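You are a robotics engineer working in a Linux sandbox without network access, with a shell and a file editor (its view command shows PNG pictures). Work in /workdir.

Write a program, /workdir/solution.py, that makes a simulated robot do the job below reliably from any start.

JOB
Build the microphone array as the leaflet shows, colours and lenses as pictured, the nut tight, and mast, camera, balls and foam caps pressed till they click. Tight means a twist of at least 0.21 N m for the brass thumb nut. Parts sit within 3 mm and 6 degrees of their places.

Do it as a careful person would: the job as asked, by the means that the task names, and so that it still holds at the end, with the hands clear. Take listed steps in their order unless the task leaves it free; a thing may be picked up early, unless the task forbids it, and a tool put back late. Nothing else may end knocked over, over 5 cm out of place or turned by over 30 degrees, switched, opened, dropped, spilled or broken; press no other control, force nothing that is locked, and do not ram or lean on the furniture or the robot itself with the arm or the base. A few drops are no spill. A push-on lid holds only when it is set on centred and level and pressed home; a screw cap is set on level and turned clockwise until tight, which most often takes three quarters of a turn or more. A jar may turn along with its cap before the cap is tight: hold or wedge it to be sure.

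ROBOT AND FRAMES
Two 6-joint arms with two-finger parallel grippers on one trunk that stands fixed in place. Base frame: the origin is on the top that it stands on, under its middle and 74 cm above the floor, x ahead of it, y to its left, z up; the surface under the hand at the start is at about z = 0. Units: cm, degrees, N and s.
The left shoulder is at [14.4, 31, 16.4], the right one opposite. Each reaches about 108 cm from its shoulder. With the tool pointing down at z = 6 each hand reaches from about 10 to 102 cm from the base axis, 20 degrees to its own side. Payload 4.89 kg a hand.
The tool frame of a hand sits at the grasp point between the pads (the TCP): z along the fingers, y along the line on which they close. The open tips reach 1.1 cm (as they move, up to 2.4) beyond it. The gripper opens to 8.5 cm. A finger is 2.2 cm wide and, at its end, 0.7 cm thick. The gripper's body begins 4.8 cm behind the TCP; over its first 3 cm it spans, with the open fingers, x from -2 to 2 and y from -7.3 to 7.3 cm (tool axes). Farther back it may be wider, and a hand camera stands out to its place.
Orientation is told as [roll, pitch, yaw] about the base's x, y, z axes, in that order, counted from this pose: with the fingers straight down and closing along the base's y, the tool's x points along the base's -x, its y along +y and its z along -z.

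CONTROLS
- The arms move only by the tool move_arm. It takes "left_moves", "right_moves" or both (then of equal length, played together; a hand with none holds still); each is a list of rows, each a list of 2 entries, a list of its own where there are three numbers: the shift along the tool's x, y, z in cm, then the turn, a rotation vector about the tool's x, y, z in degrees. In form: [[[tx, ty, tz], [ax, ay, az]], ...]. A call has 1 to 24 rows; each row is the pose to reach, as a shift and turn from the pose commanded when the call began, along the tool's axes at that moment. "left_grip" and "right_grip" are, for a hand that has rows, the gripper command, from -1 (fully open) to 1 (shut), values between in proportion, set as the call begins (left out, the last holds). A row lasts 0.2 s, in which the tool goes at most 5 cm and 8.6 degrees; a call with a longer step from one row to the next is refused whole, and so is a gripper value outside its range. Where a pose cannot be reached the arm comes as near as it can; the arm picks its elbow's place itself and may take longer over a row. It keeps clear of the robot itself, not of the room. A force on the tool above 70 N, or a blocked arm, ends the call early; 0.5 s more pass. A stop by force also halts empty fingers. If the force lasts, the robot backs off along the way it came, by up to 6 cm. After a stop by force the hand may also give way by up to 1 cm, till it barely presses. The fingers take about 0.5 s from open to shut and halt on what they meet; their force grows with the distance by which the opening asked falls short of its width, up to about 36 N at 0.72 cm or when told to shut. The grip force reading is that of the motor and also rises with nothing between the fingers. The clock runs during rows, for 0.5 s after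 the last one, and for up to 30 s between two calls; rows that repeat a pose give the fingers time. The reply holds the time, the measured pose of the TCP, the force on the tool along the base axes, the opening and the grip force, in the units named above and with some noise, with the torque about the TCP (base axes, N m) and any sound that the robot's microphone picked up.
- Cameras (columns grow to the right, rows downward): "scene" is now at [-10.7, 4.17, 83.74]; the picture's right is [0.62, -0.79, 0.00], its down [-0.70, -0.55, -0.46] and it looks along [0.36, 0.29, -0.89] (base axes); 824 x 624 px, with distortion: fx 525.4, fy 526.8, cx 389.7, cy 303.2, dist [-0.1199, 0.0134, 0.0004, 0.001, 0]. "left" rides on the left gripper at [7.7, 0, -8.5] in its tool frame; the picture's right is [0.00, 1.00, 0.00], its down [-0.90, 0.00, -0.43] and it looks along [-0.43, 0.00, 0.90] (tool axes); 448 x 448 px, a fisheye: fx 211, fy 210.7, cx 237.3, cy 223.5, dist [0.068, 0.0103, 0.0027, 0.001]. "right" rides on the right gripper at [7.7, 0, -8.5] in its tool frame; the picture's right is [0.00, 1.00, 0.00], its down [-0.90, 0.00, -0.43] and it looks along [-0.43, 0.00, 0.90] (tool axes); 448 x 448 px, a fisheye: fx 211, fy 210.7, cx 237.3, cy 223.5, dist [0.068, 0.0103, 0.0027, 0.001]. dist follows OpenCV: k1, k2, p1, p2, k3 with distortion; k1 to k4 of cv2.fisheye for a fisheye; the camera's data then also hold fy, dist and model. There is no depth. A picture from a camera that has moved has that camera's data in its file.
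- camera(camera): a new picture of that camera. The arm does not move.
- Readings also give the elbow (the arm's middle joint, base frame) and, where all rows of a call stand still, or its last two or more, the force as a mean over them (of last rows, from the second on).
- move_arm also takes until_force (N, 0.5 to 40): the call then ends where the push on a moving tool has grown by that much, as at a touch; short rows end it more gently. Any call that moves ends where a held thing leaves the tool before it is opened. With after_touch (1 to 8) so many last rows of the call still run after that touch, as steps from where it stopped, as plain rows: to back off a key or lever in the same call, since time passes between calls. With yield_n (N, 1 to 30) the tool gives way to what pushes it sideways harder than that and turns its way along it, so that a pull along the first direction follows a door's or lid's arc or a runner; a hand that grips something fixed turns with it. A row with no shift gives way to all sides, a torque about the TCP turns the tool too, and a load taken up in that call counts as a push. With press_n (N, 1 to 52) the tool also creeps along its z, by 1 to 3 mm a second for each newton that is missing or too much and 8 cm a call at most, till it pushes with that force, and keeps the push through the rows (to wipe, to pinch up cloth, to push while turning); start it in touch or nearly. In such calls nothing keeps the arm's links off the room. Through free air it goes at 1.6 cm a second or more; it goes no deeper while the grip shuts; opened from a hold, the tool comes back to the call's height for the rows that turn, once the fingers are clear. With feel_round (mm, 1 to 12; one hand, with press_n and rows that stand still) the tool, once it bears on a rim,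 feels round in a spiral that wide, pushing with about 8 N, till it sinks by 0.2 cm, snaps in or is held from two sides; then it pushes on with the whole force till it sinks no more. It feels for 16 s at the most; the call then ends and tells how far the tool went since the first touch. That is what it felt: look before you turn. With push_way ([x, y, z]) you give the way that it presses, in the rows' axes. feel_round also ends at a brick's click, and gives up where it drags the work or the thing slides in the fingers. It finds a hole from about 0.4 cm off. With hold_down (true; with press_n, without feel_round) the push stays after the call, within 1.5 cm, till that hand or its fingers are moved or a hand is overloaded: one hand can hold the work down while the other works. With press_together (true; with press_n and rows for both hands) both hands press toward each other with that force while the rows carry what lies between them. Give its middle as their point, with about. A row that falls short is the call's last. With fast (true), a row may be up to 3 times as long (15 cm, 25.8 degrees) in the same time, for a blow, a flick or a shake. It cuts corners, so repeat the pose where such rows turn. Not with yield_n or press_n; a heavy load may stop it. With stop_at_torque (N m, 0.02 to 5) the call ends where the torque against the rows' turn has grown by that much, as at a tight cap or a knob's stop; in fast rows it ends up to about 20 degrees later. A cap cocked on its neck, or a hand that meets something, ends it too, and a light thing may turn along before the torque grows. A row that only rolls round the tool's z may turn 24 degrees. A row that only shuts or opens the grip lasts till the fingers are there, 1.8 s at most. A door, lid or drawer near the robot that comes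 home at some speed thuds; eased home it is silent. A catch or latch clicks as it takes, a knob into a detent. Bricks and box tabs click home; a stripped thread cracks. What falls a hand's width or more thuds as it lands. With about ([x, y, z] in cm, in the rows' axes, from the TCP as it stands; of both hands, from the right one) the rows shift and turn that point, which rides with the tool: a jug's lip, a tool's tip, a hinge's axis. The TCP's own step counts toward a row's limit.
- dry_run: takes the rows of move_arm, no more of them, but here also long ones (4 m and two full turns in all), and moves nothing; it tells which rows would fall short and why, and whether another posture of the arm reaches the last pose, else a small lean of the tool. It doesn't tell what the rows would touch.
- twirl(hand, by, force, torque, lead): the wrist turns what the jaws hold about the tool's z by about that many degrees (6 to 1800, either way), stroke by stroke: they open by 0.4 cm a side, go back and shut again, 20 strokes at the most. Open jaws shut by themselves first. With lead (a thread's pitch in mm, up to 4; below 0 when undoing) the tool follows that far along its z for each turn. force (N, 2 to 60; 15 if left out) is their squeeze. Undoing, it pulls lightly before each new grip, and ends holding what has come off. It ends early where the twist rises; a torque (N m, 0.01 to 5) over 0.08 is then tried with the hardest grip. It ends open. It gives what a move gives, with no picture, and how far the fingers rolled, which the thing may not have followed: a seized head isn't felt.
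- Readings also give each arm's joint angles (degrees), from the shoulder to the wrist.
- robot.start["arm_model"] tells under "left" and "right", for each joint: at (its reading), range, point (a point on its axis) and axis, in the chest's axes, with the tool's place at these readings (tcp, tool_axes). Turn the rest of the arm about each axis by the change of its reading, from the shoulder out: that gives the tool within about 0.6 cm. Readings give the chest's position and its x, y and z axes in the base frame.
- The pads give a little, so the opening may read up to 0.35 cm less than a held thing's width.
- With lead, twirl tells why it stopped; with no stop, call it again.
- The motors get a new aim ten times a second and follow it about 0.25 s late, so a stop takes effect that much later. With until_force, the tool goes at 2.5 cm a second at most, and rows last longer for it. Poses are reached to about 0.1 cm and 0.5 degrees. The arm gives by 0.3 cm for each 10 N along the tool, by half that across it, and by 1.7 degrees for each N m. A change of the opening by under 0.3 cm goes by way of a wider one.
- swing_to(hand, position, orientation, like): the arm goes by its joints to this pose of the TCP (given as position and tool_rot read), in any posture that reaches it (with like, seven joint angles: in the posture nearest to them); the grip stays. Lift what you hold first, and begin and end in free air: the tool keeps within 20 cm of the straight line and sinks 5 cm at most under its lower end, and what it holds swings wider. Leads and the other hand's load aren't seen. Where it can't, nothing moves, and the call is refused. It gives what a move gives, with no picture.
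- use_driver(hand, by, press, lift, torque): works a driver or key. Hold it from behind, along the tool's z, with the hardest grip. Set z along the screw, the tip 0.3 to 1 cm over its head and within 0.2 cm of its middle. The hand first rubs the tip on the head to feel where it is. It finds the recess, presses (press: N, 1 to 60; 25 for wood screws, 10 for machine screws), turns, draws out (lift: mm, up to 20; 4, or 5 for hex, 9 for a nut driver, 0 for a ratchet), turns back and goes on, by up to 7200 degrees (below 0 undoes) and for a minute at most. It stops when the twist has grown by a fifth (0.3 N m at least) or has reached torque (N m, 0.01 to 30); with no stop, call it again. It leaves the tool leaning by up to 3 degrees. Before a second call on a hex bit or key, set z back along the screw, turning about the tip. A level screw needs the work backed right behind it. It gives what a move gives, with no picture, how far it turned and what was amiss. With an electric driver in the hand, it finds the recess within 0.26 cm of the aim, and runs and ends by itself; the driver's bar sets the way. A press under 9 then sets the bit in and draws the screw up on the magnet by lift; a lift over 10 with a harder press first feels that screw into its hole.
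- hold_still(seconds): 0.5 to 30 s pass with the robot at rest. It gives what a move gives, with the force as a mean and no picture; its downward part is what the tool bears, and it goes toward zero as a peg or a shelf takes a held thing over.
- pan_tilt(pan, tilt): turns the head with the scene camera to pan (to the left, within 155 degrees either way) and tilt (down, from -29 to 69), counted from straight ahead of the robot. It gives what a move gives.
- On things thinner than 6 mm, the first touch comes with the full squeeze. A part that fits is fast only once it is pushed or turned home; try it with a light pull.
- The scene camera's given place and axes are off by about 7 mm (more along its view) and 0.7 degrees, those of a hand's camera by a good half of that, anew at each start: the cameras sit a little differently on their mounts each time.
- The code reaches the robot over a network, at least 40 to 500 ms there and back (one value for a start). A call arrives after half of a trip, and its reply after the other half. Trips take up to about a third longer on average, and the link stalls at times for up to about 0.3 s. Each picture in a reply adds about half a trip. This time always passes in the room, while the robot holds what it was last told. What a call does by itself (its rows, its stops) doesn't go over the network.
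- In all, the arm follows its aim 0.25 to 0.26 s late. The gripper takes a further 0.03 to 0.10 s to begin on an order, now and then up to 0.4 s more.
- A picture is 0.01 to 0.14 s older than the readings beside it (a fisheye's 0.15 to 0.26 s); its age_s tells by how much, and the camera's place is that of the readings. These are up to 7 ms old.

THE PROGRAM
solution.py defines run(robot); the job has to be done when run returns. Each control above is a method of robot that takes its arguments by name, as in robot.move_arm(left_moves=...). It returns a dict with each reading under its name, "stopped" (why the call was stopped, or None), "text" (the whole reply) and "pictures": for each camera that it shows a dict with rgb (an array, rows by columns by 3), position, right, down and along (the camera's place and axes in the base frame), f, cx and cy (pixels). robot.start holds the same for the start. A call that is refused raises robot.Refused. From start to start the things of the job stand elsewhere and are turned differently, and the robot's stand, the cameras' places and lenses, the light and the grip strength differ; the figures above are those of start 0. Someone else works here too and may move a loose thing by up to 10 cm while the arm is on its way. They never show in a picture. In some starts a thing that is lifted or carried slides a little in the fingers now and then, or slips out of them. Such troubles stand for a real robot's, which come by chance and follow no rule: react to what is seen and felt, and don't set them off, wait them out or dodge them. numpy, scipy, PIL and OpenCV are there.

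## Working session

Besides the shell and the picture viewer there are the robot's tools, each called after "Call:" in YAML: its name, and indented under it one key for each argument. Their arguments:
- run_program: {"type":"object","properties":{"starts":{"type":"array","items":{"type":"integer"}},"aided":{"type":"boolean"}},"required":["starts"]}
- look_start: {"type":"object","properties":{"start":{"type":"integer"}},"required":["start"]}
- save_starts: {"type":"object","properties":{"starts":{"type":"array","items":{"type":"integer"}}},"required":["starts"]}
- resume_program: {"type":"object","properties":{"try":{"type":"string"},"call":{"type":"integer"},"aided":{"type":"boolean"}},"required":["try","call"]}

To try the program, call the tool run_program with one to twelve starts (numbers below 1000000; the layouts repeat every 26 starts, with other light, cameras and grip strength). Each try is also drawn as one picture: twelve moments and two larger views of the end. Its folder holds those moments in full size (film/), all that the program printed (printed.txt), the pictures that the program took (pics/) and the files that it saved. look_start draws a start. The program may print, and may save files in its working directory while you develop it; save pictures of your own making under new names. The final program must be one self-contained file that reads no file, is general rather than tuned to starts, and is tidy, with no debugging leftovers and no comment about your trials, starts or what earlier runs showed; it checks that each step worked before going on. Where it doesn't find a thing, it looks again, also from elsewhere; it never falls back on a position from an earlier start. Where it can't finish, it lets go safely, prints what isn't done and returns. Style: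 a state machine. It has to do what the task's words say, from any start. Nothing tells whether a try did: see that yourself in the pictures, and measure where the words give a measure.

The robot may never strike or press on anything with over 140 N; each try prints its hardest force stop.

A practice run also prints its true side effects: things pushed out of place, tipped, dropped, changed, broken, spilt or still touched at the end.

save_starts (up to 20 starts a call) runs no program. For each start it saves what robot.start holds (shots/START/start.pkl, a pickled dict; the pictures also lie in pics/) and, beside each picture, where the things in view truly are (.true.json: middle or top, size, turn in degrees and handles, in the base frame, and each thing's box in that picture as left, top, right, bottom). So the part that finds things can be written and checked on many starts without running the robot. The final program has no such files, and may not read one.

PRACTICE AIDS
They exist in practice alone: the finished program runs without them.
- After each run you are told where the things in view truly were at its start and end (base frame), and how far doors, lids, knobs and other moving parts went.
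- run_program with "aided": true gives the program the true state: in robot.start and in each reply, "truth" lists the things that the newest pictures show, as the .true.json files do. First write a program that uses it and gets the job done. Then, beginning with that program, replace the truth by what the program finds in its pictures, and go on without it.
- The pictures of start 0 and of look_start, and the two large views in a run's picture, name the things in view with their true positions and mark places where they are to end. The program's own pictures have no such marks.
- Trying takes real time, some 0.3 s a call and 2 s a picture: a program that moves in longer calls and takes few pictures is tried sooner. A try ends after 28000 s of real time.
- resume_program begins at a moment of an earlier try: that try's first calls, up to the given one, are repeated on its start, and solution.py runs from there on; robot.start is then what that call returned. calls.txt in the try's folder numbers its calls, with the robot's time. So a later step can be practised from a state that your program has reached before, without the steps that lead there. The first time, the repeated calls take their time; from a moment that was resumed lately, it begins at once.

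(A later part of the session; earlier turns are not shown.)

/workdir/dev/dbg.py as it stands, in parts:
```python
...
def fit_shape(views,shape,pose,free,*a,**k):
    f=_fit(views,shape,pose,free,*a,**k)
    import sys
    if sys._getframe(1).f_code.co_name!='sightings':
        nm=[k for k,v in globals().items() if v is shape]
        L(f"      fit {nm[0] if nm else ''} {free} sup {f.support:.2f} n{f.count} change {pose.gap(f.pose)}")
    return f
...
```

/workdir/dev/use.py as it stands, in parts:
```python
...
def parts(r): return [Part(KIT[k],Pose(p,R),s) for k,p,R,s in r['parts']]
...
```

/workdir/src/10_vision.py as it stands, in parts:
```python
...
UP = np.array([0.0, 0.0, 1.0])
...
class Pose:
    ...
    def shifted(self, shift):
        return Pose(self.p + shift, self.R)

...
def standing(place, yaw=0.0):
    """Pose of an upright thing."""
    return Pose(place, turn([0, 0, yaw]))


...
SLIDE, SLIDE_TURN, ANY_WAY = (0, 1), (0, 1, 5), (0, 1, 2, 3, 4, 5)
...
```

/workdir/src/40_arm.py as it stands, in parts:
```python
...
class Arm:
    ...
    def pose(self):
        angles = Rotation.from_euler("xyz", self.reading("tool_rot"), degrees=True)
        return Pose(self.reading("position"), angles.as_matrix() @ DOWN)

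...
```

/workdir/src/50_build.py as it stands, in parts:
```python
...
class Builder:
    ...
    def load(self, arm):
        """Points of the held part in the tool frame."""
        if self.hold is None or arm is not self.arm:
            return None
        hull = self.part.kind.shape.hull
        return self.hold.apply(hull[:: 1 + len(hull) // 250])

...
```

```bash
cd /workdir && cat > dev/t46.py <<'E'
from dev.use import *
import collections
D=pickle.load(open('/tmp/held.pkl','rb'))
TN={'base':'array base','cross':'white cross','camera':'stereo camera'}
def truth(r,p):
    T=[t for t in r.get('truth') or [] if all(w in t['name'] for w in p.kind.name.split())]
    if not T: return None
    t=min(T,key=lambda t:np.linalg.norm(np.array(t['centre'])-p.middle))
    return t if np.linalg.norm(np.array(t['centre'])-p.middle)<3 else None
if __name__=='__main__':
  S=collections.defaultdict(list)
  for tk,r in D:
    if r['state']!='aim' or not r['hold']: continue
    p=cur(r); v=mk(r); k=p.kind; nm=k.name.split()[-1]
    t=truth(r,p); B=standing((0,0,0),v.tool.yaw).R
    tb=(np.array(t['centre'])-p.middle)@B if t else np.full(3,np.nan)
    f0=fit_shape([v],k.shape,p.pose,(0,),0.5,3,basis=B)
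    f=fit_shape([v],k.shape,p.pose,(0,2),0.9,0,basis=B)
    e0=(f0.pose.p-p.pose.p)@B; e=(f.pose.p-p.pose.p)@B
    S[nm].append((r['id'],tb,e0,f0.support,e,f.support,t['tilt'] if t else -1))
  pickle.dump(dict(S),open('/tmp/S46.pkl','wb'))
  for nm,L in S.items():
    tb=np.array([l[1] for l in L]); e=np.array([l[4] for l in L]); e0=np.array([l[2] for l in L])
    calm=~(np.abs(tb[:,2])>0.18)
    print(nm,len(L),'calm: z est',np.percentile(e[calm,2],[2,10,50,90,98]),'x est',np.percentile(e[calm,0],[2,10,50,90,98]),'x0',np.percentile(e0[calm,0],[2,10,50,90,98]))
    for l in L:
        if abs(l[1][2])>0.18 or abs(l[4][2])>0.3: print('   ',l[0],'true',l[1],'tilt',l[6],'x-only %.2f s%.2f'%(l[2][0],l[3]),'xz',l[4][[0,2]],'s%.2f'%l[5])
E
OMP_NUM_THREADS=1 python3 -m dev.t46 | cut -c1-150
```

```text
camera 49 calm: z est [-1.05 -0.3   0.08  0.38  0.8 ] x est [-0.58 -0.3  -0.05  0.52  0.91] x0 [-0.36 -0.09 -0.    0.35  0.56]
    (32, 3, 31) true [ 0.31 -0.04  0.07] tilt 0 x-only 0.36 s0.57 xz [ 0.52 -0.31] s0.70
    (32, 5, 31) true [ 0.27  0.05 -0.03] tilt 0 x-only 0.11 s0.71 xz [ 0.49 -0.3 ] s0.80
    (33, 33, 31) true [ 0.12 -0.06 -0.81] tilt 1 x-only -0.54 s0.64 xz [-0.13 -0.66] s0.78
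    (33, 33, 32) true [ 0.57 -0.01  0.13] tilt 1 x-only 0.57 s0.69 xz [0.34 0.32] s0.73
    (33, 34, 31) true [ 0.11  0.   -0.71] tilt 2 x-only -0.44 s0.40 xz [ 0.12 -0.82] s0.64
    (33, 34, 32) true [0.59 0.02 0.18] tilt 2 x-only 0.59 s0.61 xz [0.54 0.07] s0.58
    (33, 40, 31) true [-0.05  0.02  0.02] tilt 0 x-only -0.00 s0.84 xz [-0.3   0.46] s0.66
    (36, 46, 31) true [ 0.03  0.01 -0.21] tilt 1 x-only -0.11 s0.75 xz [ 0.01 -0.13] s0.81
    (36, 47, 35) true [ 0.08 -0.02 -0.02] tilt 0 x-only -0.04 s0.79 xz [-0.48  0.7 ] s0.77
    (38, 33, 35) true [ 0.06 -0.03 -0.18] tilt 1 x-only -0.24 s0.80 xz [-0.11 -0.15] s0.81
    (38, 59, 31) true [-0.03 -0.03 -0.42] tilt 0 x-only -0.32 s0.68 xz [-0.15 -0.25] s0.80
    (38, 59, 32) true [ 0.26 -0.01  0.19] tilt 1 x-only 0.37 s0.65 xz [0.16 0.3 ] s0.82
    (38, 66, 40) true [ 0.    0.04 -0.72] tilt 3 x-only -0.59 s0.34 xz [-0.09 -0.67] s0.51
    (38, 70, 53) true [ 0.45 -0.03 -0.  ] tilt 180 x-only 0.51 s0.51 xz [0.21 1.2 ] s0.50
    (38, 70, 58) true [-0.78 -0.03  0.02] tilt 180 x-only -0.24 s0.65 xz [ 0.4  -1.05] s0.69
    (38, 70, 59) true [-0.49 -0.04 -0.01] tilt 179 x-only -0.30 s0.65 xz [ 0.69 -1.07] s0.79
    (38, 70, 67) true [-0.72 -0.02 -0.06] tilt 180 x-only 0.35 s0.52 xz [-0.97 -0.3 ] s0.52
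    (38, 70, 75) true [ 0.58 -0.02  0.  ] tilt 180 x-only 0.04 s0.51 xz [0.98 0.38] s0.64
    (38, 70, 80) true [0.51 0.02 0.  ] tilt 180 x-only 0.03 s0.56 xz [0.77 0.6 ] s0.59
ball 110 calm: z est [-0.96 -0.72 -0.31  0.07  0.51] x est [-0.38 -0.12  0.22  0.5   0.69] x0 [-0.27 -0.16 -0.01  0.14  0.28]
    (30, 0, 39) true [nan nan nan] tilt -1 x-only -0.03 s0.83 xz [ 0.19 -0.34] s0.83
    (30, 0, 52) true [ 0.09  0.03 -0.04] tilt 0 x-only 0.00 s0.87 xz [ 0.23 -0.32] s0.93
    (31, 1, 43) true [nan nan nan] tilt -1 x-only 0.22 s0.64 xz [ 0.53 -0.44] s0.75
    (31, 1, 47) true [nan nan nan] tilt -1 x-only -0.05 s0.65 xz [ 0.19 -0.36] s0.70
    (31, 11, 39) true [nan nan nan] tilt -1 x-only 0.21 s0.85 xz [ 0.48 -0.37] s0.85
    (31, 11, 43) true [nan nan nan] tilt -1 x-only 0.07 s0.78 xz [ 0.29 -0.31] s0.81
    (32, 12, 43) true [nan nan nan] tilt -1 x-only 0.05 s0.78 xz [ 0.28 -0.32] s0.82
    (32, 12, 47) true [nan nan nan] tilt -1 x-only -0.01 s0.87 xz [ 0.25 -0.35] s0.87
    (32, 15, 41) true [nan nan nan] tilt -1 x-only 0.01 s0.44 xz [ 0.47 -0.68] s0.60
    (32, 15, 45) true [nan nan nan] tilt -1 x-only 0.17 s0.47 xz [-0.21  0.49] s0.64
    (32, 15, 57) true [nan nan nan] tilt -1 x-only 0.00 s0.44 xz [-0.4   0.53] s0.53
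    (32, 2, 43) true [nan nan nan] tilt -1 x-only -0.16 s0.57 xz [ 0.16 -0.45] s0.76
    (32, 2, 47) true [nan nan nan] tilt -1 x-only -0.10 s0.54 xz [ 0.14 -0.31] s0.63
    (32, 3, 39) true [nan nan nan] tilt -1 x-only -0.17 s0.74 xz [ 0.13 -0.45] s0.74
    (32, 5, 35) true [nan nan nan] tilt -1 x-only 0.02 s0.67 xz [ 0.29 -0.35] s0.80
    (32, 5, 39) true [nan nan nan] tilt -1 x-only -0.09 s0.63 xz [ 0.3  -0.59] s0.75
    (32, 5, 43) true [nan nan nan] tilt -1 x-only 0.01 s0.56 xz [ 0.44 -0.62] s0.72
    (33, 30, 47) true [nan nan nan] tilt -1 x-only -0.15 s0.40 xz [ 0.28 -0.67] s0.57
    (33, 33, 36) true [nan nan nan] tilt -1 x-only 0.02 s0.67 xz [ 0.26 -0.36] s0.80
    (33, 34, 36) true [nan nan nan] tilt -1 x-only -0.05 s0.81 xz [ 0.19 -0.31] s0.81
    (33, 34, 40) true [nan nan nan] tilt -1 x-only -0.05 s0.56 xz [ 0.56 -0.86] s0.64
    (33, 34, 44) true [nan nan nan] tilt -1 x-only -0.04 s0.76 xz [ 0.3  -0.48] s0.76
    (33, 39, 43) true [nan nan nan] tilt -1 x-only 0.14 s0.56 xz [ 0.59 -0.69] s0.70
    (33, 40, 35) true [nan nan nan] tilt -1 x-only 0.02 s0.92 xz [ 0.23 -0.33] s0.86
    (33, 40, 43) true [nan nan nan] tilt -1 x-only 0.05 s0.80 xz [ 0.33 -0.44] s0.84
    (33, 45, 35) true [nan nan nan] tilt -1 x-only -0.08 s0.50 xz [ 0.4 -0.6] s0.78
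    (33, 45, 39) true [nan nan nan] tilt -1 x-only 0.26 s0.79 xz [ 0.47 -0.31] s0.85
    (33, 45, 43) true [nan nan nan] tilt -1 x-only -0.01 s0.67 xz [ 0.24 -0.36] s0.84
    (36, 34, 39) true [nan nan nan] tilt -1 x-only 0.02 s0.67 xz [ 0.27 -0.32] s0.82
    (36, 34, 43) true [nan nan nan] tilt -1 x-only -0.11 s0.44 xz [ 0.43 -0.74] s0.67
    (36, 34, 48) true [nan nan nan] tilt -1 x-only -0.05 s0.59 xz [-0.5   0.51] s0.60
    (36, 34, 52) true [nan nan nan] tilt -1 x-only -0.02 s0.48 xz [ 0.46 -0.63] s0.63
    (36, 42, 39) true [nan nan nan] tilt -1 x-only -0.14 s0.45 xz [ 0.16 -0.41] s0.47
    (36, 47, 39) true [nan nan nan] tilt -1 x-only 0.04 s0.43 xz [ 0.38 -0.49] s0.57
    (36, 47, 43) true [-0.19  0.02 -0.03] tilt 1 x-only -0.18 s0.42 xz [ 0.5  -0.98] s0.60
    (36, 47, 47) true [nan nan nan] tilt -1 x-only -0.01 s0.42 xz [ 0.57 -0.89] s0.57
    (36, 58, 35) true [nan nan nan] tilt -1 x-only -0.04 s0.50 xz [ 0.47 -0.72] s0.69
    (36, 58, 39) true [nan nan nan] tilt -1 x-only -0.28 s0.83 xz [ 0.02 -0.42] s0.88
    (36, 58, 43) true [nan nan nan] tilt -1 x-only -0.13 s0.55 xz [ 0.63 -0.78] s0.78
    (36, 59, 39) true [-0.1   0.11  0.11] tilt 17 x-only -0.05 s0.65 xz [ 0.19 -0.37] s0.57
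    (36, 59, 40) true [-0.    0.09  0.12] tilt 17 x-only -0.01 s0.51 xz [ 0.44 -0.59] s0.51
    (36, 59, 44) true [-0.02 -0.04  0.  ] tilt 0 x-only -0.05 s0.47 xz [ 0.33 -0.57] s0.54
    (36, 59, 48) true [nan nan nan] tilt -1 x-only -0.01 s0.44 xz [-0.66  0.76] s0.52
    (36, 59, 53) true [nan nan nan] tilt -1 x-only -0.00 s0.47 xz [ 0.5  -0.72] s0.58
    (36, 61, 35) true [nan nan nan] tilt -1 x-only 0.05 s0.60 xz [ 0.39 -0.48] s0.80
    (36, 61, 39) true [ 0.13  0.03 -0.01] tilt 1 x-only 0.20 s0.76 xz [ 0.53 -0.47] s0.74
    (36, 61, 43) true [-0.12 -0.   -0.02] tilt 0 x-only 0.01 s0.76 xz [ 0.33 -0.46] s0.80
    (36, 62, 39) true [nan nan nan] tilt -1 x-only 0.20 s0.55 xz [ 0.43 -0.34] s0.60
    (36, 62, 43) true [nan nan nan] tilt -1 x-only 0.09 s0.48 xz [ 0.33 -0.32] s0.69
    (36, 66, 39) true [nan nan nan] tilt -1 x-only -0.03 s0.78 xz [ 0.18 -0.3 ] s0.86
    (36, 66, 43) true [nan nan nan] tilt -1 x-only 0.00 s0.56 xz [ 0.28 -0.35] s0.58
    (36, 66, 44) true [nan nan nan] tilt -1 x-only 0.07 s0.54 xz [ 0.33 -0.33] s0.54
    (36, 70, 35) true [nan nan nan] tilt -1 x-only 0.04 s0.78 xz [ 0.26 -0.34] s0.83
    (36, 70, 39) true [nan nan nan] tilt -1 x-only -0.16 s0.52 xz [ 0.37 -0.83] s0.78
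    (36, 70, 43) true [nan nan nan] tilt -1 x-only -0.07 s0.58 xz [ 0.63 -1.  ] s0.73
    (38, 11, 43) true [nan nan nan] tilt -1 x-only 0.05 s0.64 xz [ 0.32 -0.35] s0.83
    (38, 33, 40) true [nan nan nan] tilt -1 x-only -0.07 s0.54 xz [ 0.21 -0.36] s0.72
    (38, 34, 35) true [nan nan nan] tilt -1 x-only 0.02 s0.85 xz [ 0.29 -0.35] s0.85
    (38, 34, 39) true [nan nan nan] tilt -1 x-only 0.31 s0.70 xz [ 0.75 -1.59] s0.58
    (38, 34, 40) true [nan nan nan] tilt -1 x-only 0.07 s0.42 xz [ 0.7  -0.88] s0.68
    (38, 34, 44) true [nan nan nan] tilt -1 x-only -0.01 s0.57 xz [ 0.44 -0.63] s0.49
    (38, 34, 48) true [nan nan nan] tilt -1 x-only 0.02 s0.83 xz [ 0.26 -0.32] s0.81
    (38, 58, 45) true [nan nan nan] tilt -1 x-only 0.14 s0.62 xz [ 0.76 -0.78] s0.52
    (38, 58, 50) true [nan nan nan] tilt -1 x-only -0.21 s0.82 xz [ 0.17 -0.41] s1.00
    (38, 59, 40) true [ 0.03 -0.04 -0.04] tilt 0 x-only -0.11 s0.55 xz [ 0.1 -0.3] s0.47
mast 31 calm: z est [-0.55 -0.21 -0.04  0.19  0.26] x est [-0.3  -0.27 -0.05  0.29  0.52] x0 [-0.25 -0.21 -0.07  0.09  0.23]
    (32, 15, 61) true [-0.07  0.   -0.21] tilt 1 x-only -0.23 s0.39 xz [-0.28  0.06] s0.41
    (33, 30, 51) true [0.07 0.03 0.07] tilt 0 x-only -0.08 s0.70 xz [ 0.28 -0.47] s0.56
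    (36, 34, 56) true [-0.11 -0.03 -0.96] tilt 1 x-only -0.59 s0.55 xz [-0.39 -0.57] s0.59
    (36, 42, 51) true [-0.05  0.01  0.04] tilt 0 x-only 0.08 s0.46 xz [ 0.64 -0.64] s0.69
    (36, 59, 57) true [ 0.01 -0.02 -0.28] tilt 0 x-only -0.16 s0.62 xz [-0.02 -0.33] s0.53
cross 38 calm: z est [-0.26 -0.22 -0.04  0.08  0.11] x est [-0.28 -0.18 -0.02  0.06  0.09] x0 [-0.28 -0.21 -0.01  0.06  0.08]
    (31, 11, 51) true [ 0.74  0.   -0.43] tilt 48 x-only 0.56 s0.35 xz [-0.94 -0.79] s0.34
    (37, 66, 24) true [ 0.09 -0.05 -0.3 ] tilt 0 x-only -0.22 s0.54 xz [ 0.   -0.38] s0.87
    (37, 66, 25) true [ 0.11 -0.07 -0.31] tilt 1 x-only -0.01 s0.57 xz [ 0.06 -0.21] s0.76
    (38, 61, 89) true [-0.07 -0.04 -0.29] tilt 0 x-only -0.21 s0.47 xz [ 0.  -0.3] s0.70
    (38, 61, 90) true [-0.07  0.04 -0.26] tilt 3 x-only -0.01 s0.57 xz [-0.01 -0.02] s0.56
nut 28 calm: z est [-0.65 -0.48 -0.22 -0.08  0.02] x est [-0.06 -0.03  0.18  0.36  0.49] x0 [-0.19 -0.13  0.02  0.11  0.26]
    (32, 12, 62) true [ 0.    0.02 -0.02] tilt 1 x-only 0.02 s0.35 xz [ 0.53 -0.78] s0.37
    (32, 15, 69) true [-0.14  0.02  0.04] tilt 0 x-only 0.08 s0.57 xz [ 0.41 -0.54] s0.62
    (32, 5, 58) true [-0.08 -0.04  0.07] tilt 0 x-only -0.14 s0.54 xz [ 0.26 -0.45] s0.63
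    (33, 30, 59) true [ 0.02 -0.03 -0.06] tilt 0 x-only -0.09 s0.52 xz [ 0.17 -0.38] s0.58
    (36, 34, 68) true [-0.02 -0.04  0.04] tilt 0 x-only -0.02 s0.56 xz [ 0.27 -0.5 ] s0.69
    (36, 42, 59) true [ 0.14 -0.01 -0.02] tilt 0 x-only 0.09 s0.75 xz [ 0.33 -0.31] s0.75
    (36, 59, 68) true [ 0.04  0.03 -0.26] tilt 0 x-only -0.27 s0.59 xz [ 0.22 -0.59] s0.86
    (36, 70, 55) true [0.01 0.01 0.06] tilt 0 x-only -0.02 s0.49 xz [ 0.29 -0.47] s0.60
mount 110 calm: z est [-0.28 -0.24 -0.08  0.12  0.3 ] x est [-0.27 -0.08  0.05  0.2   0.3 ] x0 [-0.23 -0.09  0.01  0.12  0.25]
    (31, 11, 65) true [ 0.19 -0.    0.3 ] tilt 0 x-only 0.14 s0.54 xz [-0.07  0.36] s0.61
    (32, 15, 77) true [ 0.11 -0.02  0.09] tilt 0 x-only -0.01 s0.50 xz [-0.27  0.34] s0.50
    (32, 15, 81) true [-0.13 -0.01  0.15] tilt 0 x-only -0.02 s0.57 xz [-0.25  0.37] s0.62
    (33, 33, 68) true [-0.11 -0.02  0.21] tilt 2 x-only 0.08 s0.81 xz [0.05 0.04] s0.80
    (33, 33, 76) true [-0.02 -0.05  0.31] tilt 1 x-only 0.01 s0.86 xz [-0.07  0.12] s0.88
    (36, 70, 59) true [ 0.08 -0.03  0.11] tilt 2 x-only 0.11 s0.55 xz [-0.06  0.3 ] s0.60
    (38, 34, 85) true [0.1  0.03 0.56] tilt 0 x-only 0.42 s0.50 xz [-0.05  0.59] s0.59
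microphone 99 calm: z est [-0.88 -0.7  -0.38 -0.2   0.43] x est [-0.28  0.06  0.24  0.55  0.67] x0 [-0.27 -0.15  0.02  0.15  0.26]
    (30, 0, 88) true [ 0.07  0.05 -0.03] tilt 0 x-only 0.16 s0.75 xz [ 0.45 -0.45] s0.82
    (30, 0, 92) true [ 0.02 -0.07  0.01] tilt 0 x-only 0.01 s0.59 xz [ 0.39 -0.5 ] s0.77
    (31, 1, 83) true [ 0.09 -0.02  0.05] tilt 0 x-only 0.01 s0.76 xz [ 0.32 -0.48] s0.76
    (31, 1, 87) true [ 0.14 -0.06 -0.1 ] tilt 1 x-only 0.19 s0.77 xz [ 0.48 -0.47] s0.89
    (31, 1, 91) true [-0.07 -0.03  0.06] tilt 0 x-only 0.03 s0.82 xz [ 0.25 -0.36] s0.91
    (31, 1, 95) true [ 0.13  0.01 -0.01] tilt 0 x-only 0.05 s0.77 xz [ 0.28 -0.37] s0.80
    (31, 11, 93) true [ 0.12 -0.02  0.04] tilt 0 x-only 0.00 s0.70 xz [ 0.23 -0.39] s0.79
    (31, 11, 109) true [0.2  0.02 0.04] tilt 0 x-only 0.05 s0.62 xz [ 0.34 -0.41] s0.72
    (32, 12, 86) true [0.06 0.02 0.03] tilt 0 x-only 0.13 s0.43 xz [ 0.59 -0.68] s0.59
    (32, 12, 90) true [-0.   -0.04 -0.  ] tilt 0 x-only -0.05 s0.34 xz [ 0.64 -0.88] s0.54
    (32, 12, 94) true [0.02 0.05 0.02] tilt 1 x-only 0.03 s0.40 xz [ 0.45 -0.7 ] s0.43
    (32, 15, 89) true [ 0.02 -0.02 -0.69] tilt 0 x-only -0.37 s0.51 xz [ 0.53 -1.44] s0.56
    (32, 15, 90) true [ 0.41 -0.01 -0.64] tilt 1 x-only -0.01 s0.55 xz [ 0.82 -1.32] s0.65
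    (32, 15, 94) true [0.01 0.02 0.01] tilt 0 x-only -0.08 s0.52 xz [ 0.22 -0.43] s0.56
    (32, 15, 98) true [ 0.02 -0.03 -0.03] tilt 0 x-only 0.04 s0.40 xz [-0.53  0.82] s0.51
    (32, 15, 102) true [0.09 0.02 0.03] tilt 0 x-only -0.02 s0.46 xz [-0.28  0.41] s0.55
    (32, 2, 83) true [ 0.09  0.03 -0.01] tilt 0 x-only 0.04 s0.45 xz [ 0.56 -0.71] s0.49
    (32, 2, 87) true [ 0.14  0.01 -0.  ] tilt 0 x-only 0.15 s0.32 xz [ 0.79 -0.85] s0.55
    (32, 3, 75) true [-0.07 -0.04  0.06] tilt 0 x-only 0.02 s0.81 xz [ 0.23 -0.37] s0.84
    (32, 3, 87) true [-0.08  0.06 -0.  ] tilt 0 x-only -0.07 s0.38 xz [ 0.35 -0.53] s0.56
    (32, 5, 90) true [-0.08 -0.01  0.02] tilt 0 x-only -0.02 s0.82 xz [ 0.21 -0.37] s0.82
    (33, 30, 87) true [ 0.25  0.05 -0.07] tilt 0 x-only 0.03 s0.79 xz [ 0.25 -0.36] s0.90
    (33, 33, 84) true [-0.04  0.03  0.05] tilt 0 x-only 0.06 s0.73 xz [ 0.29 -0.39] s0.78
    (33, 33, 88) true [-0.09  0.05 -0.03] tilt 0 x-only -0.15 s0.74 xz [ 0.05 -0.33] s0.80
    (33, 33, 92) true [ 0.14 -0.    0.04] tilt 0 x-only 0.00 s0.61 xz [ 0.32 -0.43] s0.78
    (33, 33, 96) true [-0.02  0.01 -0.03] tilt 0 x-only -0.04 s0.45 xz [ 0.59 -0.87] s0.53
    (33, 39, 83) true [-0.03  0.04  0.02] tilt 0 x-only -0.09 s0.88 xz [ 0.11 -0.35] s0.87
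    (33, 39, 87) true [ 0.02 -0.02 -0.01] tilt 0 x-only 0.13 s0.75 xz [ 0.35 -0.35] s0.85
    (33, 39, 91) true [-0.01  0.06 -0.  ] tilt 0 x-only 0.03 s0.49 xz [ 0.32 -0.39] s0.56
    (33, 40, 79) true [ 0.12  0.03 -0.02] tilt 0 x-only 0.02 s0.80 xz [ 0.22 -0.37] s0.88
    (33, 40, 83) true [ 0.12  0.04 -0.  ] tilt 0 x-only 0.17 s0.47 xz [ 0.45 -0.38] s0.53
    (33, 40, 87) true [-0.11 -0.    0.02] tilt 0 x-only 0.04 s0.47 xz [ 0.24 -0.36] s0.42
    (33, 40, 91) true [-0.11  0.02 -0.03] tilt 0 x-only -0.07 s0.56 xz [ 0.23 -0.45] s0.70
    (33, 42, 79) true [0.   0.01 0.04] tilt 0 x-only -0.04 s0.54 xz [ 0.46 -0.72] s0.60
    (33, 42, 83) true [0.2  0.03 0.03] tilt 0 x-only 0.02 s0.52 xz [ 0.49 -0.6 ] s0.71
    (33, 43, 79) true [-0.09 -0.   -0.01] tilt 0 x-only -0.17 s0.49 xz [ 0.24 -0.63] s0.61
    (33, 43, 83) true [0.14 0.02 0.01] tilt 0 x-only 0.08 s0.41 xz [ 0.52 -0.62] s0.60
    (33, 45, 82) true [0.17 0.01 0.01] tilt 0 x-only 0.33 s0.57 xz [ 0.59 -0.31] s0.56
    (33, 45, 86) true [-0.08  0.05  0.01] tilt 0 x-only -0.01 s0.47 xz [ 0.36 -0.49] s0.52
    (33, 45, 90) true [ 0.21 -0.03  0.02] tilt 1 x-only 0.10 s0.35 xz [ 0.66 -0.84] s0.49
    (36, 34, 88) true [-0.03  0.02  0.01] tilt 0 x-only 0.04 s0.85 xz [ 0.24 -0.36] s0.92
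    (36, 34, 92) true [ 0.   -0.02 -0.02] tilt 0 x-only -0.29 s0.50 xz [ 0.07 -0.41] s0.73
    (36, 34, 96) true [0.2  0.02 0.05] tilt 0 x-only 0.02 s0.49 xz [ 0.48 -0.7 ] s0.62
    (36, 34, 100) true [-0.02  0.03 -0.04] tilt 0 x-only 0.05 s0.56 xz [ 0.39 -0.57] s0.70
    (36, 42, 83) true [ 0.03  0.05 -0.01] tilt 0 x-only -0.07 s0.78 xz [ 0.13 -0.33] s0.85
    (36, 42, 87) true [ 0.17 -0.02 -0.  ] tilt 0 x-only 0.06 s0.66 xz [ 0.45 -0.52] s0.75
    (36, 42, 91) true [-0.02  0.07 -0.01] tilt 1 x-only -0.06 s0.46 xz [ 0.31 -0.61] s0.38
    (36, 46, 83) true [ 0.09 -0.01 -0.02] tilt 0 x-only 0.24 s0.61 xz [ 0.49 -0.34] s0.77
    (36, 46, 87) true [-0.08  0.02 -0.04] tilt 0 x-only 0.04 s0.66 xz [ 0.34 -0.46] s0.75
    (36, 46, 91) true [ 0.18  0.01 -0.03] tilt 0 x-only 0.02 s0.67 xz [ 0.29 -0.38] s0.74
    (36, 47, 79) true [-0.17 -0.05  0.04] tilt 0 x-only 0.03 s0.53 xz [ 0.39 -0.57] s0.64
    (36, 47, 83) true [-0.09  0.02  0.04] tilt 0 x-only -0.19 s0.32 xz [ 0.32 -0.58] s0.36
    (36, 47, 87) true [-0.16  0.   -0.02] tilt 0 x-only -0.15 s0.36 xz [ 0.56 -0.83] s0.46
    (36, 47, 91) true [-0.15  0.03  0.04] tilt 0 x-only 0.06 s0.71 xz [ 0.32 -0.43] s0.80
    (36, 58, 75) true [-0.09  0.02  0.07] tilt 0 x-only 0.07 s0.47 xz [ 0.46 -0.59] s0.56
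    (36, 58, 79) true [-0.04 -0.04 -0.01] tilt 0 x-only -0.19 s0.63 xz [ 0.07 -0.43] s0.76
    (36, 58, 83) true [ 0.16 -0.01 -0.03] tilt 0 x-only 0.03 s0.58 xz [ 0.3  -0.42] s0.76
    (36, 58, 87) true [-0.12  0.04  0.03] tilt 0 x-only -0.06 s0.43 xz [ 0.24 -0.51] s0.41
    (36, 59, 94) true [0.05 0.04 0.02] tilt 0 x-only 0.15 s0.37 xz [ 0.55 -0.55] s0.42
    (36, 59, 98) true [-0.01 -0.01 -0.01] tilt 0 x-only 0.14 s0.39 xz [-0.29  0.61] s0.51
    (36, 59, 102) true [ 0.09  0.04 -0.  ] tilt 0 x-only -0.01 s0.44 xz [ 0.2  -0.38] s0.54
    (36, 61, 75) true [ 0.14  0.04 -0.02] tilt 0 x-only 0.03 s0.66 xz [ 0.27 -0.38] s0.74
    (36, 61, 79) true [ 0.08 -0.04 -0.17] tilt 1 x-only -0.20 s0.70 xz [ 0.23 -0.67] s0.68
    (36, 61, 83) true [ 0.07  0.06 -0.03] tilt 0 x-only 0.10 s0.42 xz [-0.19  0.33] s0.43
    (36, 61, 87) true [-0.08  0.04  0.01] tilt 0 x-only -0.03 s0.76 xz [ 0.16 -0.32] s0.86
    (36, 62, 75) true [ 0.26 -0.03 -0.03] tilt 0 x-only 0.02 s0.71 xz [ 0.28 -0.45] s0.74
    (36, 62, 79) true [ 0.2  -0.02  0.04] tilt 0 x-only 0.35 s0.76 xz [ 0.57 -0.34] s0.79
    (36, 62, 83) true [-0.01 -0.   -0.02] tilt 0 x-only 0.03 s0.70 xz [ 0.3  -0.42] s0.80
    (36, 62, 87) true [-0.03  0.02  0.03] tilt 0 x-only -0.23 s0.45 xz [ 0.5  -0.89] s0.51
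    (36, 70, 75) true [-0.04  0.02 -0.  ] tilt 0 x-only 0.04 s0.81 xz [ 0.24 -0.37] s0.85
    (36, 70, 79) true [ 0.02 -0.01  0.02] tilt 0 x-only -0.11 s0.56 xz [ 0.09 -0.37] s0.56
    (36, 70, 83) true [ 0.29  0.   -0.04] tilt 0 x-only 0.10 s0.44 xz [ 0.74 -0.92] s0.57
    (36, 70, 87) true [-0.11 -0.01  0.03] tilt 0 x-only -0.02 s0.59 xz [ 0.37 -0.61] s0.79
cap 96 calm: z est [-0.12 -0.03  0.19  0.46  0.61] x est [-0.59 -0.43 -0.15  0.07  0.26] x0 [-0.3  -0.18  0.03  0.18  0.28]
    (30, 0, 104) true [-0.    0.    0.07] tilt 1 x-only 0.09 s0.30 xz [-0.27  0.46] s0.38
    (31, 1, 103) true [0.03 0.01 0.03] tilt 1 x-only 0.16 s0.34 xz [-0.13  0.38] s0.40
    (31, 1, 107) true [-0.05  0.04  0.24] tilt 1 x-only 0.11 s0.39 xz [-0.28  0.45] s0.57
    (31, 1, 111) true [0.05 0.01 0.06] tilt 1 x-only 0.20 s0.45 xz [-0.08  0.33] s0.57
    (31, 11, 121) true [-0.15  0.01  0.09] tilt 2 x-only 0.05 s0.54 xz [-0.17  0.34] s0.70
    (31, 11, 125) true [-0.15 -0.01  0.05] tilt 0 x-only -0.00 s0.53 xz [-0.45  0.49] s0.66
    (32, 12, 98) true [nan nan nan] tilt -1 x-only 0.09 s0.25 xz [-0.19  0.32] s0.35
    (32, 15, 110) true [-0.16  0.04  0.05] tilt 1 x-only -0.01 s0.45 xz [-0.23  0.31] s0.52
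    (32, 15, 114) true [-0.09  0.01  0.05] tilt 1 x-only -0.21 s0.44 xz [-0.59  0.72] s0.55
    (32, 15, 118) true [nan nan nan] tilt -1 x-only -0.15 s0.31 xz [-0.73  0.66] s0.45
    (32, 2, 95) true [nan nan nan] tilt -1 x-only 0.05 s0.23 xz [-0.61  0.59] s0.38
    (32, 2, 99) true [0.03 0.02 0.1 ] tilt 1 x-only 0.29 s0.37 xz [-0.03  0.43] s0.45
    (32, 5, 102) true [nan nan nan] tilt -1 x-only -0.02 s0.28 xz [-0.51  0.44] s0.40
    (32, 5, 106) true [-0.25 -0.   -0.02] tilt 0 x-only 0.07 s0.30 xz [-0.47  0.56] s0.47
    (33, 30, 103) true [-0.   -0.01  0.19] tilt 1 x-only 0.21 s0.35 xz [-0.76  1.  ] s0.43
    (33, 30, 107) true [-0.09  0.03  0.13] tilt 2 x-only 0.11 s0.28 xz [-0.32  0.36] s0.30
    (33, 33, 108) true [ 0.05  0.04 -0.26] tilt 4 x-only -0.18 s0.38 xz [ 0.06 -0.42] s0.71
    (33, 33, 113) true [nan nan nan] tilt -1 x-only 0.08 s0.45 xz [-0.27  0.35] s0.61
    (33, 40, 95) true [nan nan nan] tilt -1 x-only -0.12 s0.52 xz [-0.29  0.31] s0.62
    (33, 40, 99) true [ 0.02 -0.03  0.21] tilt 1 x-only 0.10 s0.37 xz [-0.22  0.48] s0.47
    (33, 40, 103) true [-0.09 -0.01  0.11] tilt 1 x-only 0.17 s0.49 xz [-0.16  0.37] s0.67
    (33, 42, 99) true [nan nan nan] tilt -1 x-only -0.21 s0.35 xz [-0.48  0.42] s0.48
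    (33, 43, 91) true [-0.11  0.06  0.04] tilt 1 x-only 0.08 s0.34 xz [-0.17  0.39] s0.43
    (33, 43, 99) true [nan nan nan] tilt -1 x-only -0.31 s0.53 xz [-0.58  0.46] s0.45
    (36, 42, 95) true [nan nan nan] tilt -1 x-only -0.08 s0.25 xz [-0.43  0.58] s0.42
    (36, 42, 103) true [ 0.05 -0.01  0.09] tilt 1 x-only 0.15 s0.50 xz [-0.23  0.36] s0.54
    (36, 46, 99) true [-0.   -0.02  0.11] tilt 0 x-only 0.07 s0.29 xz [-0.28  0.43] s0.41
    (36, 46, 115) true [-0.15 -0.01  0.14] tilt 1 x-only 0.06 s0.46 xz [-0.34  0.39] s0.65
    (36, 47, 103) true [nan nan nan] tilt -1 x-only 0.30 s0.33 xz [-0.3  0.6] s0.47
    (36, 59, 106) true [0.   0.03 0.08] tilt 2 x-only 0.02 s0.34 xz [-0.27  0.49] s0.33
    (36, 59, 110) true [nan nan nan] tilt -1 x-only 0.13 s0.29 xz [-0.11  0.39] s0.43
    (36, 59, 114) true [-0.08 -0.    0.07] tilt 1 x-only 0.20 s0.32 xz [-0.32  0.58] s0.44
    (36, 62, 95) true [0.02 0.03 0.1 ] tilt 1 x-only 0.06 s0.30 xz [-0.14  0.35] s0.37
    (36, 62, 99) true [-0.03 -0.02  0.02] tilt 0 x-only 0.06 s0.40 xz [-0.3   0.34] s0.57
```

```bash
cd /workdir && cat > dev/t47.py <<'E'
from dev.t46 import *
S=collections.defaultdict(list); R=collections.defaultdict(list); seen=set()
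for tk,r in D:
    if r['id'][:2]==(38,70): continue
    p=cur(r); v=mk(r); k=p.kind; nm=k.name.split()[-1]
    t=truth(r,p); B=standing((0,0,0),v.tool.yaw).R
    tb=(np.array(t['centre'])-p.middle)@B if t else np.full(3,np.nan)
    if r['state']=='aim' and r['hold']:
        if tk['id'] in seen: continue
        seen.add(tk['id'])
        f0=fit_shape([v],k.shape,p.pose,(0,),0.5,3,basis=B)
        f=fit_shape([v],k.shape,p.pose,(2,),1.1,0,basis=B)
        S[nm].append((r['id'],tb,((f0.pose.p-p.pose.p)@B)[0],f0.support,(f.pose.p-p.pose.p)[2],f.support))
    elif r['state']=='release':
        scr=[(q.kind.shape,q.pose) for i,q in enumerate(parts(r)) if q.state=='fitted' and i!=r['part']]
        f=fit_shape([v],k.shape,p.pose,SLIDE,0.25,0,scr)
        R[nm].append((r['id'],tb,t['tilt'] if t else -1,f.support,np.linalg.norm(f.pose.p-p.pose.p)))
pickle.dump((dict(S),dict(R)),open('/tmp/S47.pkl','wb'))
for nm,L in S.items():
    dz=np.array([l[1][2] for l in L]); e=np.array([l[4] for l in L]); calm=~(np.abs(dz)>0.25)
    print(nm,len(L),'calm z-only',np.percentile(e[calm],[0,3,10,50,90,97,100]), 'sup',np.percentile([l[5] for l in L],[3,50]))
    print('    ',' | '.join(f'{l[1][2]:.2f}: x{l[2]:.2f} s{l[3]:.2f} z{l[4]:.2f} s{l[5]:.2f}' for l in L if abs(l[1][2])>0.25 or abs(l[4])>0.5))
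for nm,L in R.items():
    print('release',nm,len(L),'sup',np.percentile([l[3] for l in L],[0,3,10,50]),'shift',np.percentile([l[4] for l in L],[50,90,97,100]),[(l[0],round(l[1][2],2),l[2],round(l[3],2),round(l[4],2)) for l in L if l[2]>4 or abs(l[1][2])>0.25])
E
OMP_NUM_THREADS=1 python3 -m dev.t47 | cut -c1-700 | sed 's/np.float64//g'
```

```text
camera 34 calm z-only [-0.3  -0.15 -0.11 -0.    0.08  0.1   0.15] sup [0.58 0.78]
     -0.81: x-0.54 s0.64 z-0.83 s0.79 | -0.71: x-0.44 s0.40 z-0.67 s0.64 | -0.42: x-0.32 s0.68 z-0.46 s0.78 | -0.72: x-0.59 s0.34 z-0.78 s0.48
ball 104 calm z-only [-0.58 -0.4  -0.26 -0.02  0.16  0.32  0.51] sup [0.42 0.64]
     nan: x0.28 s0.88 z0.51 s0.77 | nan: x-0.37 s0.92 z-0.54 s0.78 | nan: x0.31 s0.70 z-0.58 s0.42
mast 30 calm z-only [-0.41 -0.29 -0.25 -0.07  0.1   0.14  0.22] sup [0.35 0.58]
     -0.96: x-0.59 s0.55 z-1.11 s0.54 | -0.28: x-0.16 s0.62 z-0.35 s0.58
cross 34 calm z-only [-0.54 -0.44 -0.33 -0.04  0.06  0.09  0.11] sup [0.3  0.57]
     -0.43: x0.56 s0.35 z0.34 s0.30 | 0.02: x-0.28 s0.73 z-0.54 s0.49 | -0.30: x-0.22 s0.54 z-0.37 s0.87 | -0.29: x-0.21 s0.47 z-0.31 s0.71
nut 27 calm z-only [-0.25 -0.2  -0.19 -0.02  0.13  0.22  0.32] sup [0.52 0.74]
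     -0.26: x-0.27 s0.59 z-0.34 s0.79
mount 110 calm z-only [-0.45 -0.3  -0.13  0.01  0.18  0.31  0.6 ] sup [0.46 0.6 ]
     0.05: x0.29 s0.73 z0.56 s0.50 | 0.30: x0.14 s0.54 z0.26 s0.62 | 0.31: x0.01 s0.86 z0.02 s0.84 | -0.00: x0.30 s0.94 z0.60 s0.75 | 0.56: x0.42 s0.50 z0.51 s0.61 | 0.14: x0.26 s0.51 z0.52 s0.51
microphone 98 calm z-only [-0.48 -0.33 -0.17 -0.    0.19  0.29  0.61] sup [0.35 0.57]
     -0.69: x-0.37 s0.51 z-0.61 s0.45 | 0.04: x0.35 s0.76 z0.61 s0.65
cap 95 calm z-only [-0.26 -0.23 -0.18  0.05  0.21  0.29  0.39] sup [0.24 0.48]
     -0.26: x-0.18 s0.38 z-0.36 s0.74
release camera 34 sup [0.64 0.74 0.76 0.81] shift [0.06 0.21 0.35 0.4 ] []
release ball 98 sup [0.6  0.61 0.68 0.86] shift [0.06 0.1  0.12 0.13] []
release mast 30 sup [0.78 0.79 0.82 0.86] shift [0.06 0.11 0.11 0.12] []
release cross 27 sup [0.63 0.65 0.71 0.76] shift [0.07 0.14 0.18 0.26] []
release nut 27 sup [0.77 0.77 0.8  0.86] shift [0.06 0.09 0.13 0.18] []
release mount 106 sup [0.62 0.68 0.75 0.86] shift [0.07 0.13 0.17 0.3 ] [((38, 34, 86), (0.6), 23, 0.62, (0.3))]
release microphone 96 sup [0.7  0.72 0.76 0.8 ] shift [0.09 0.14 0.17 0.19] []
release cap 95 sup [0.66 0.76 0.77 0.8 ] shift [0.07 0.12 0.14 0.16] []
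```

```bash
cd /workdir && cat > dev/t48.py <<'E'
from dev.t46 import *
R=collections.defaultdict(list)
for tk,r in D:
    if r['id'][:2]==(38,70) or r['state']!='release': continue
    p=cur(r); k=p.kind; nm=k.name.split()[-1]
    if nm not in('mount','cross','microphone'): continue
    v=mk(r)
    scr=[(q.kind.shape,q.pose) for i,q in enumerate(parts(r)) if q.state=='fitted' and i!=r['part']]
    row=[]
    for dz in (0,-0.7):
        po=p.pose.shifted(dz*UP)
        f=fit_shape([v],k.shape,po,SLIDE,0.25,0,scr); row+=[f.support,np.linalg.norm(f.pose.p-po.p)]
        g=fit_shape([v],k.shape,po,(2,),0.9,0,scr); row+=[g.support,(g.pose.p-po.p)[2]]
    R[nm].append(row)
for nm,L in R.items():
    L=np.array(L); print(nm)
    for j,n in enumerate(['sup','shift','zsup','z']*2): print('  ','good' if j<4 else 'high',n,np.percentile(L[:,j],[0,2,10,50,90,98,100]))
E
OMP_NUM_THREADS=1 python3 -m dev.t48
```

```text
cross
   good sup [0.63 0.64 0.71 0.76 0.85 0.89 0.9 ]
   good shift [0.   0.01 0.03 0.07 0.14 0.21 0.26]
   good zsup [0.38 0.43 0.5  0.67 0.8  0.88 0.89]
   good z [-0.59 -0.44 -0.22 -0.03  0.08  0.21  0.32]
   high sup [0.36 0.36 0.38 0.47 0.52 0.55 0.56]
   high shift [0.14 0.14 0.19 0.27 0.33 0.36 0.37]
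   high zsup [0.38 0.43 0.48 0.67 0.8  0.88 0.88]
   high z [0.1  0.25 0.48 0.67 0.76 0.91 1.02]
mount
   good sup [0.62 0.67 0.75 0.86 0.96 0.97 0.98]
   good shift [0.   0.01 0.03 0.07 0.13 0.18 0.3 ]
   good zsup [0.5  0.62 0.68 0.85 0.94 0.96 0.97]
   good z [-0.34 -0.22 -0.19 -0.1   0.01  0.07  0.57]
   high sup [0.43 0.66 0.72 0.82 0.91 0.94 0.95]
   high shift [0.21 0.27 0.34 0.4  0.46 0.48 0.5 ]
   high zsup [0.53 0.62 0.68 0.84 0.94 0.96 0.97]
   high z [0.36 0.48 0.51 0.6  0.71 0.77 1.16]
microphone
   good sup [0.7  0.72 0.76 0.8  0.86 0.89 0.94]
   good shift [0.   0.02 0.04 0.09 0.14 0.18 0.19]
   good zsup [0.32 0.35 0.45 0.7  0.82 0.83 0.85]
   good z [-0.42 -0.37 -0.27 -0.12  0.12  0.18  0.2 ]
   high sup [0.61 0.64 0.69 0.76 0.83 0.86 0.91]
   high shift [0.15 0.18 0.22 0.32 0.38 0.42 0.44]
   high zsup [0.33 0.34 0.45 0.69 0.82 0.83 0.85]
   high z [-0.6   0.29  0.41  0.58  0.83  0.89  1.01]
```

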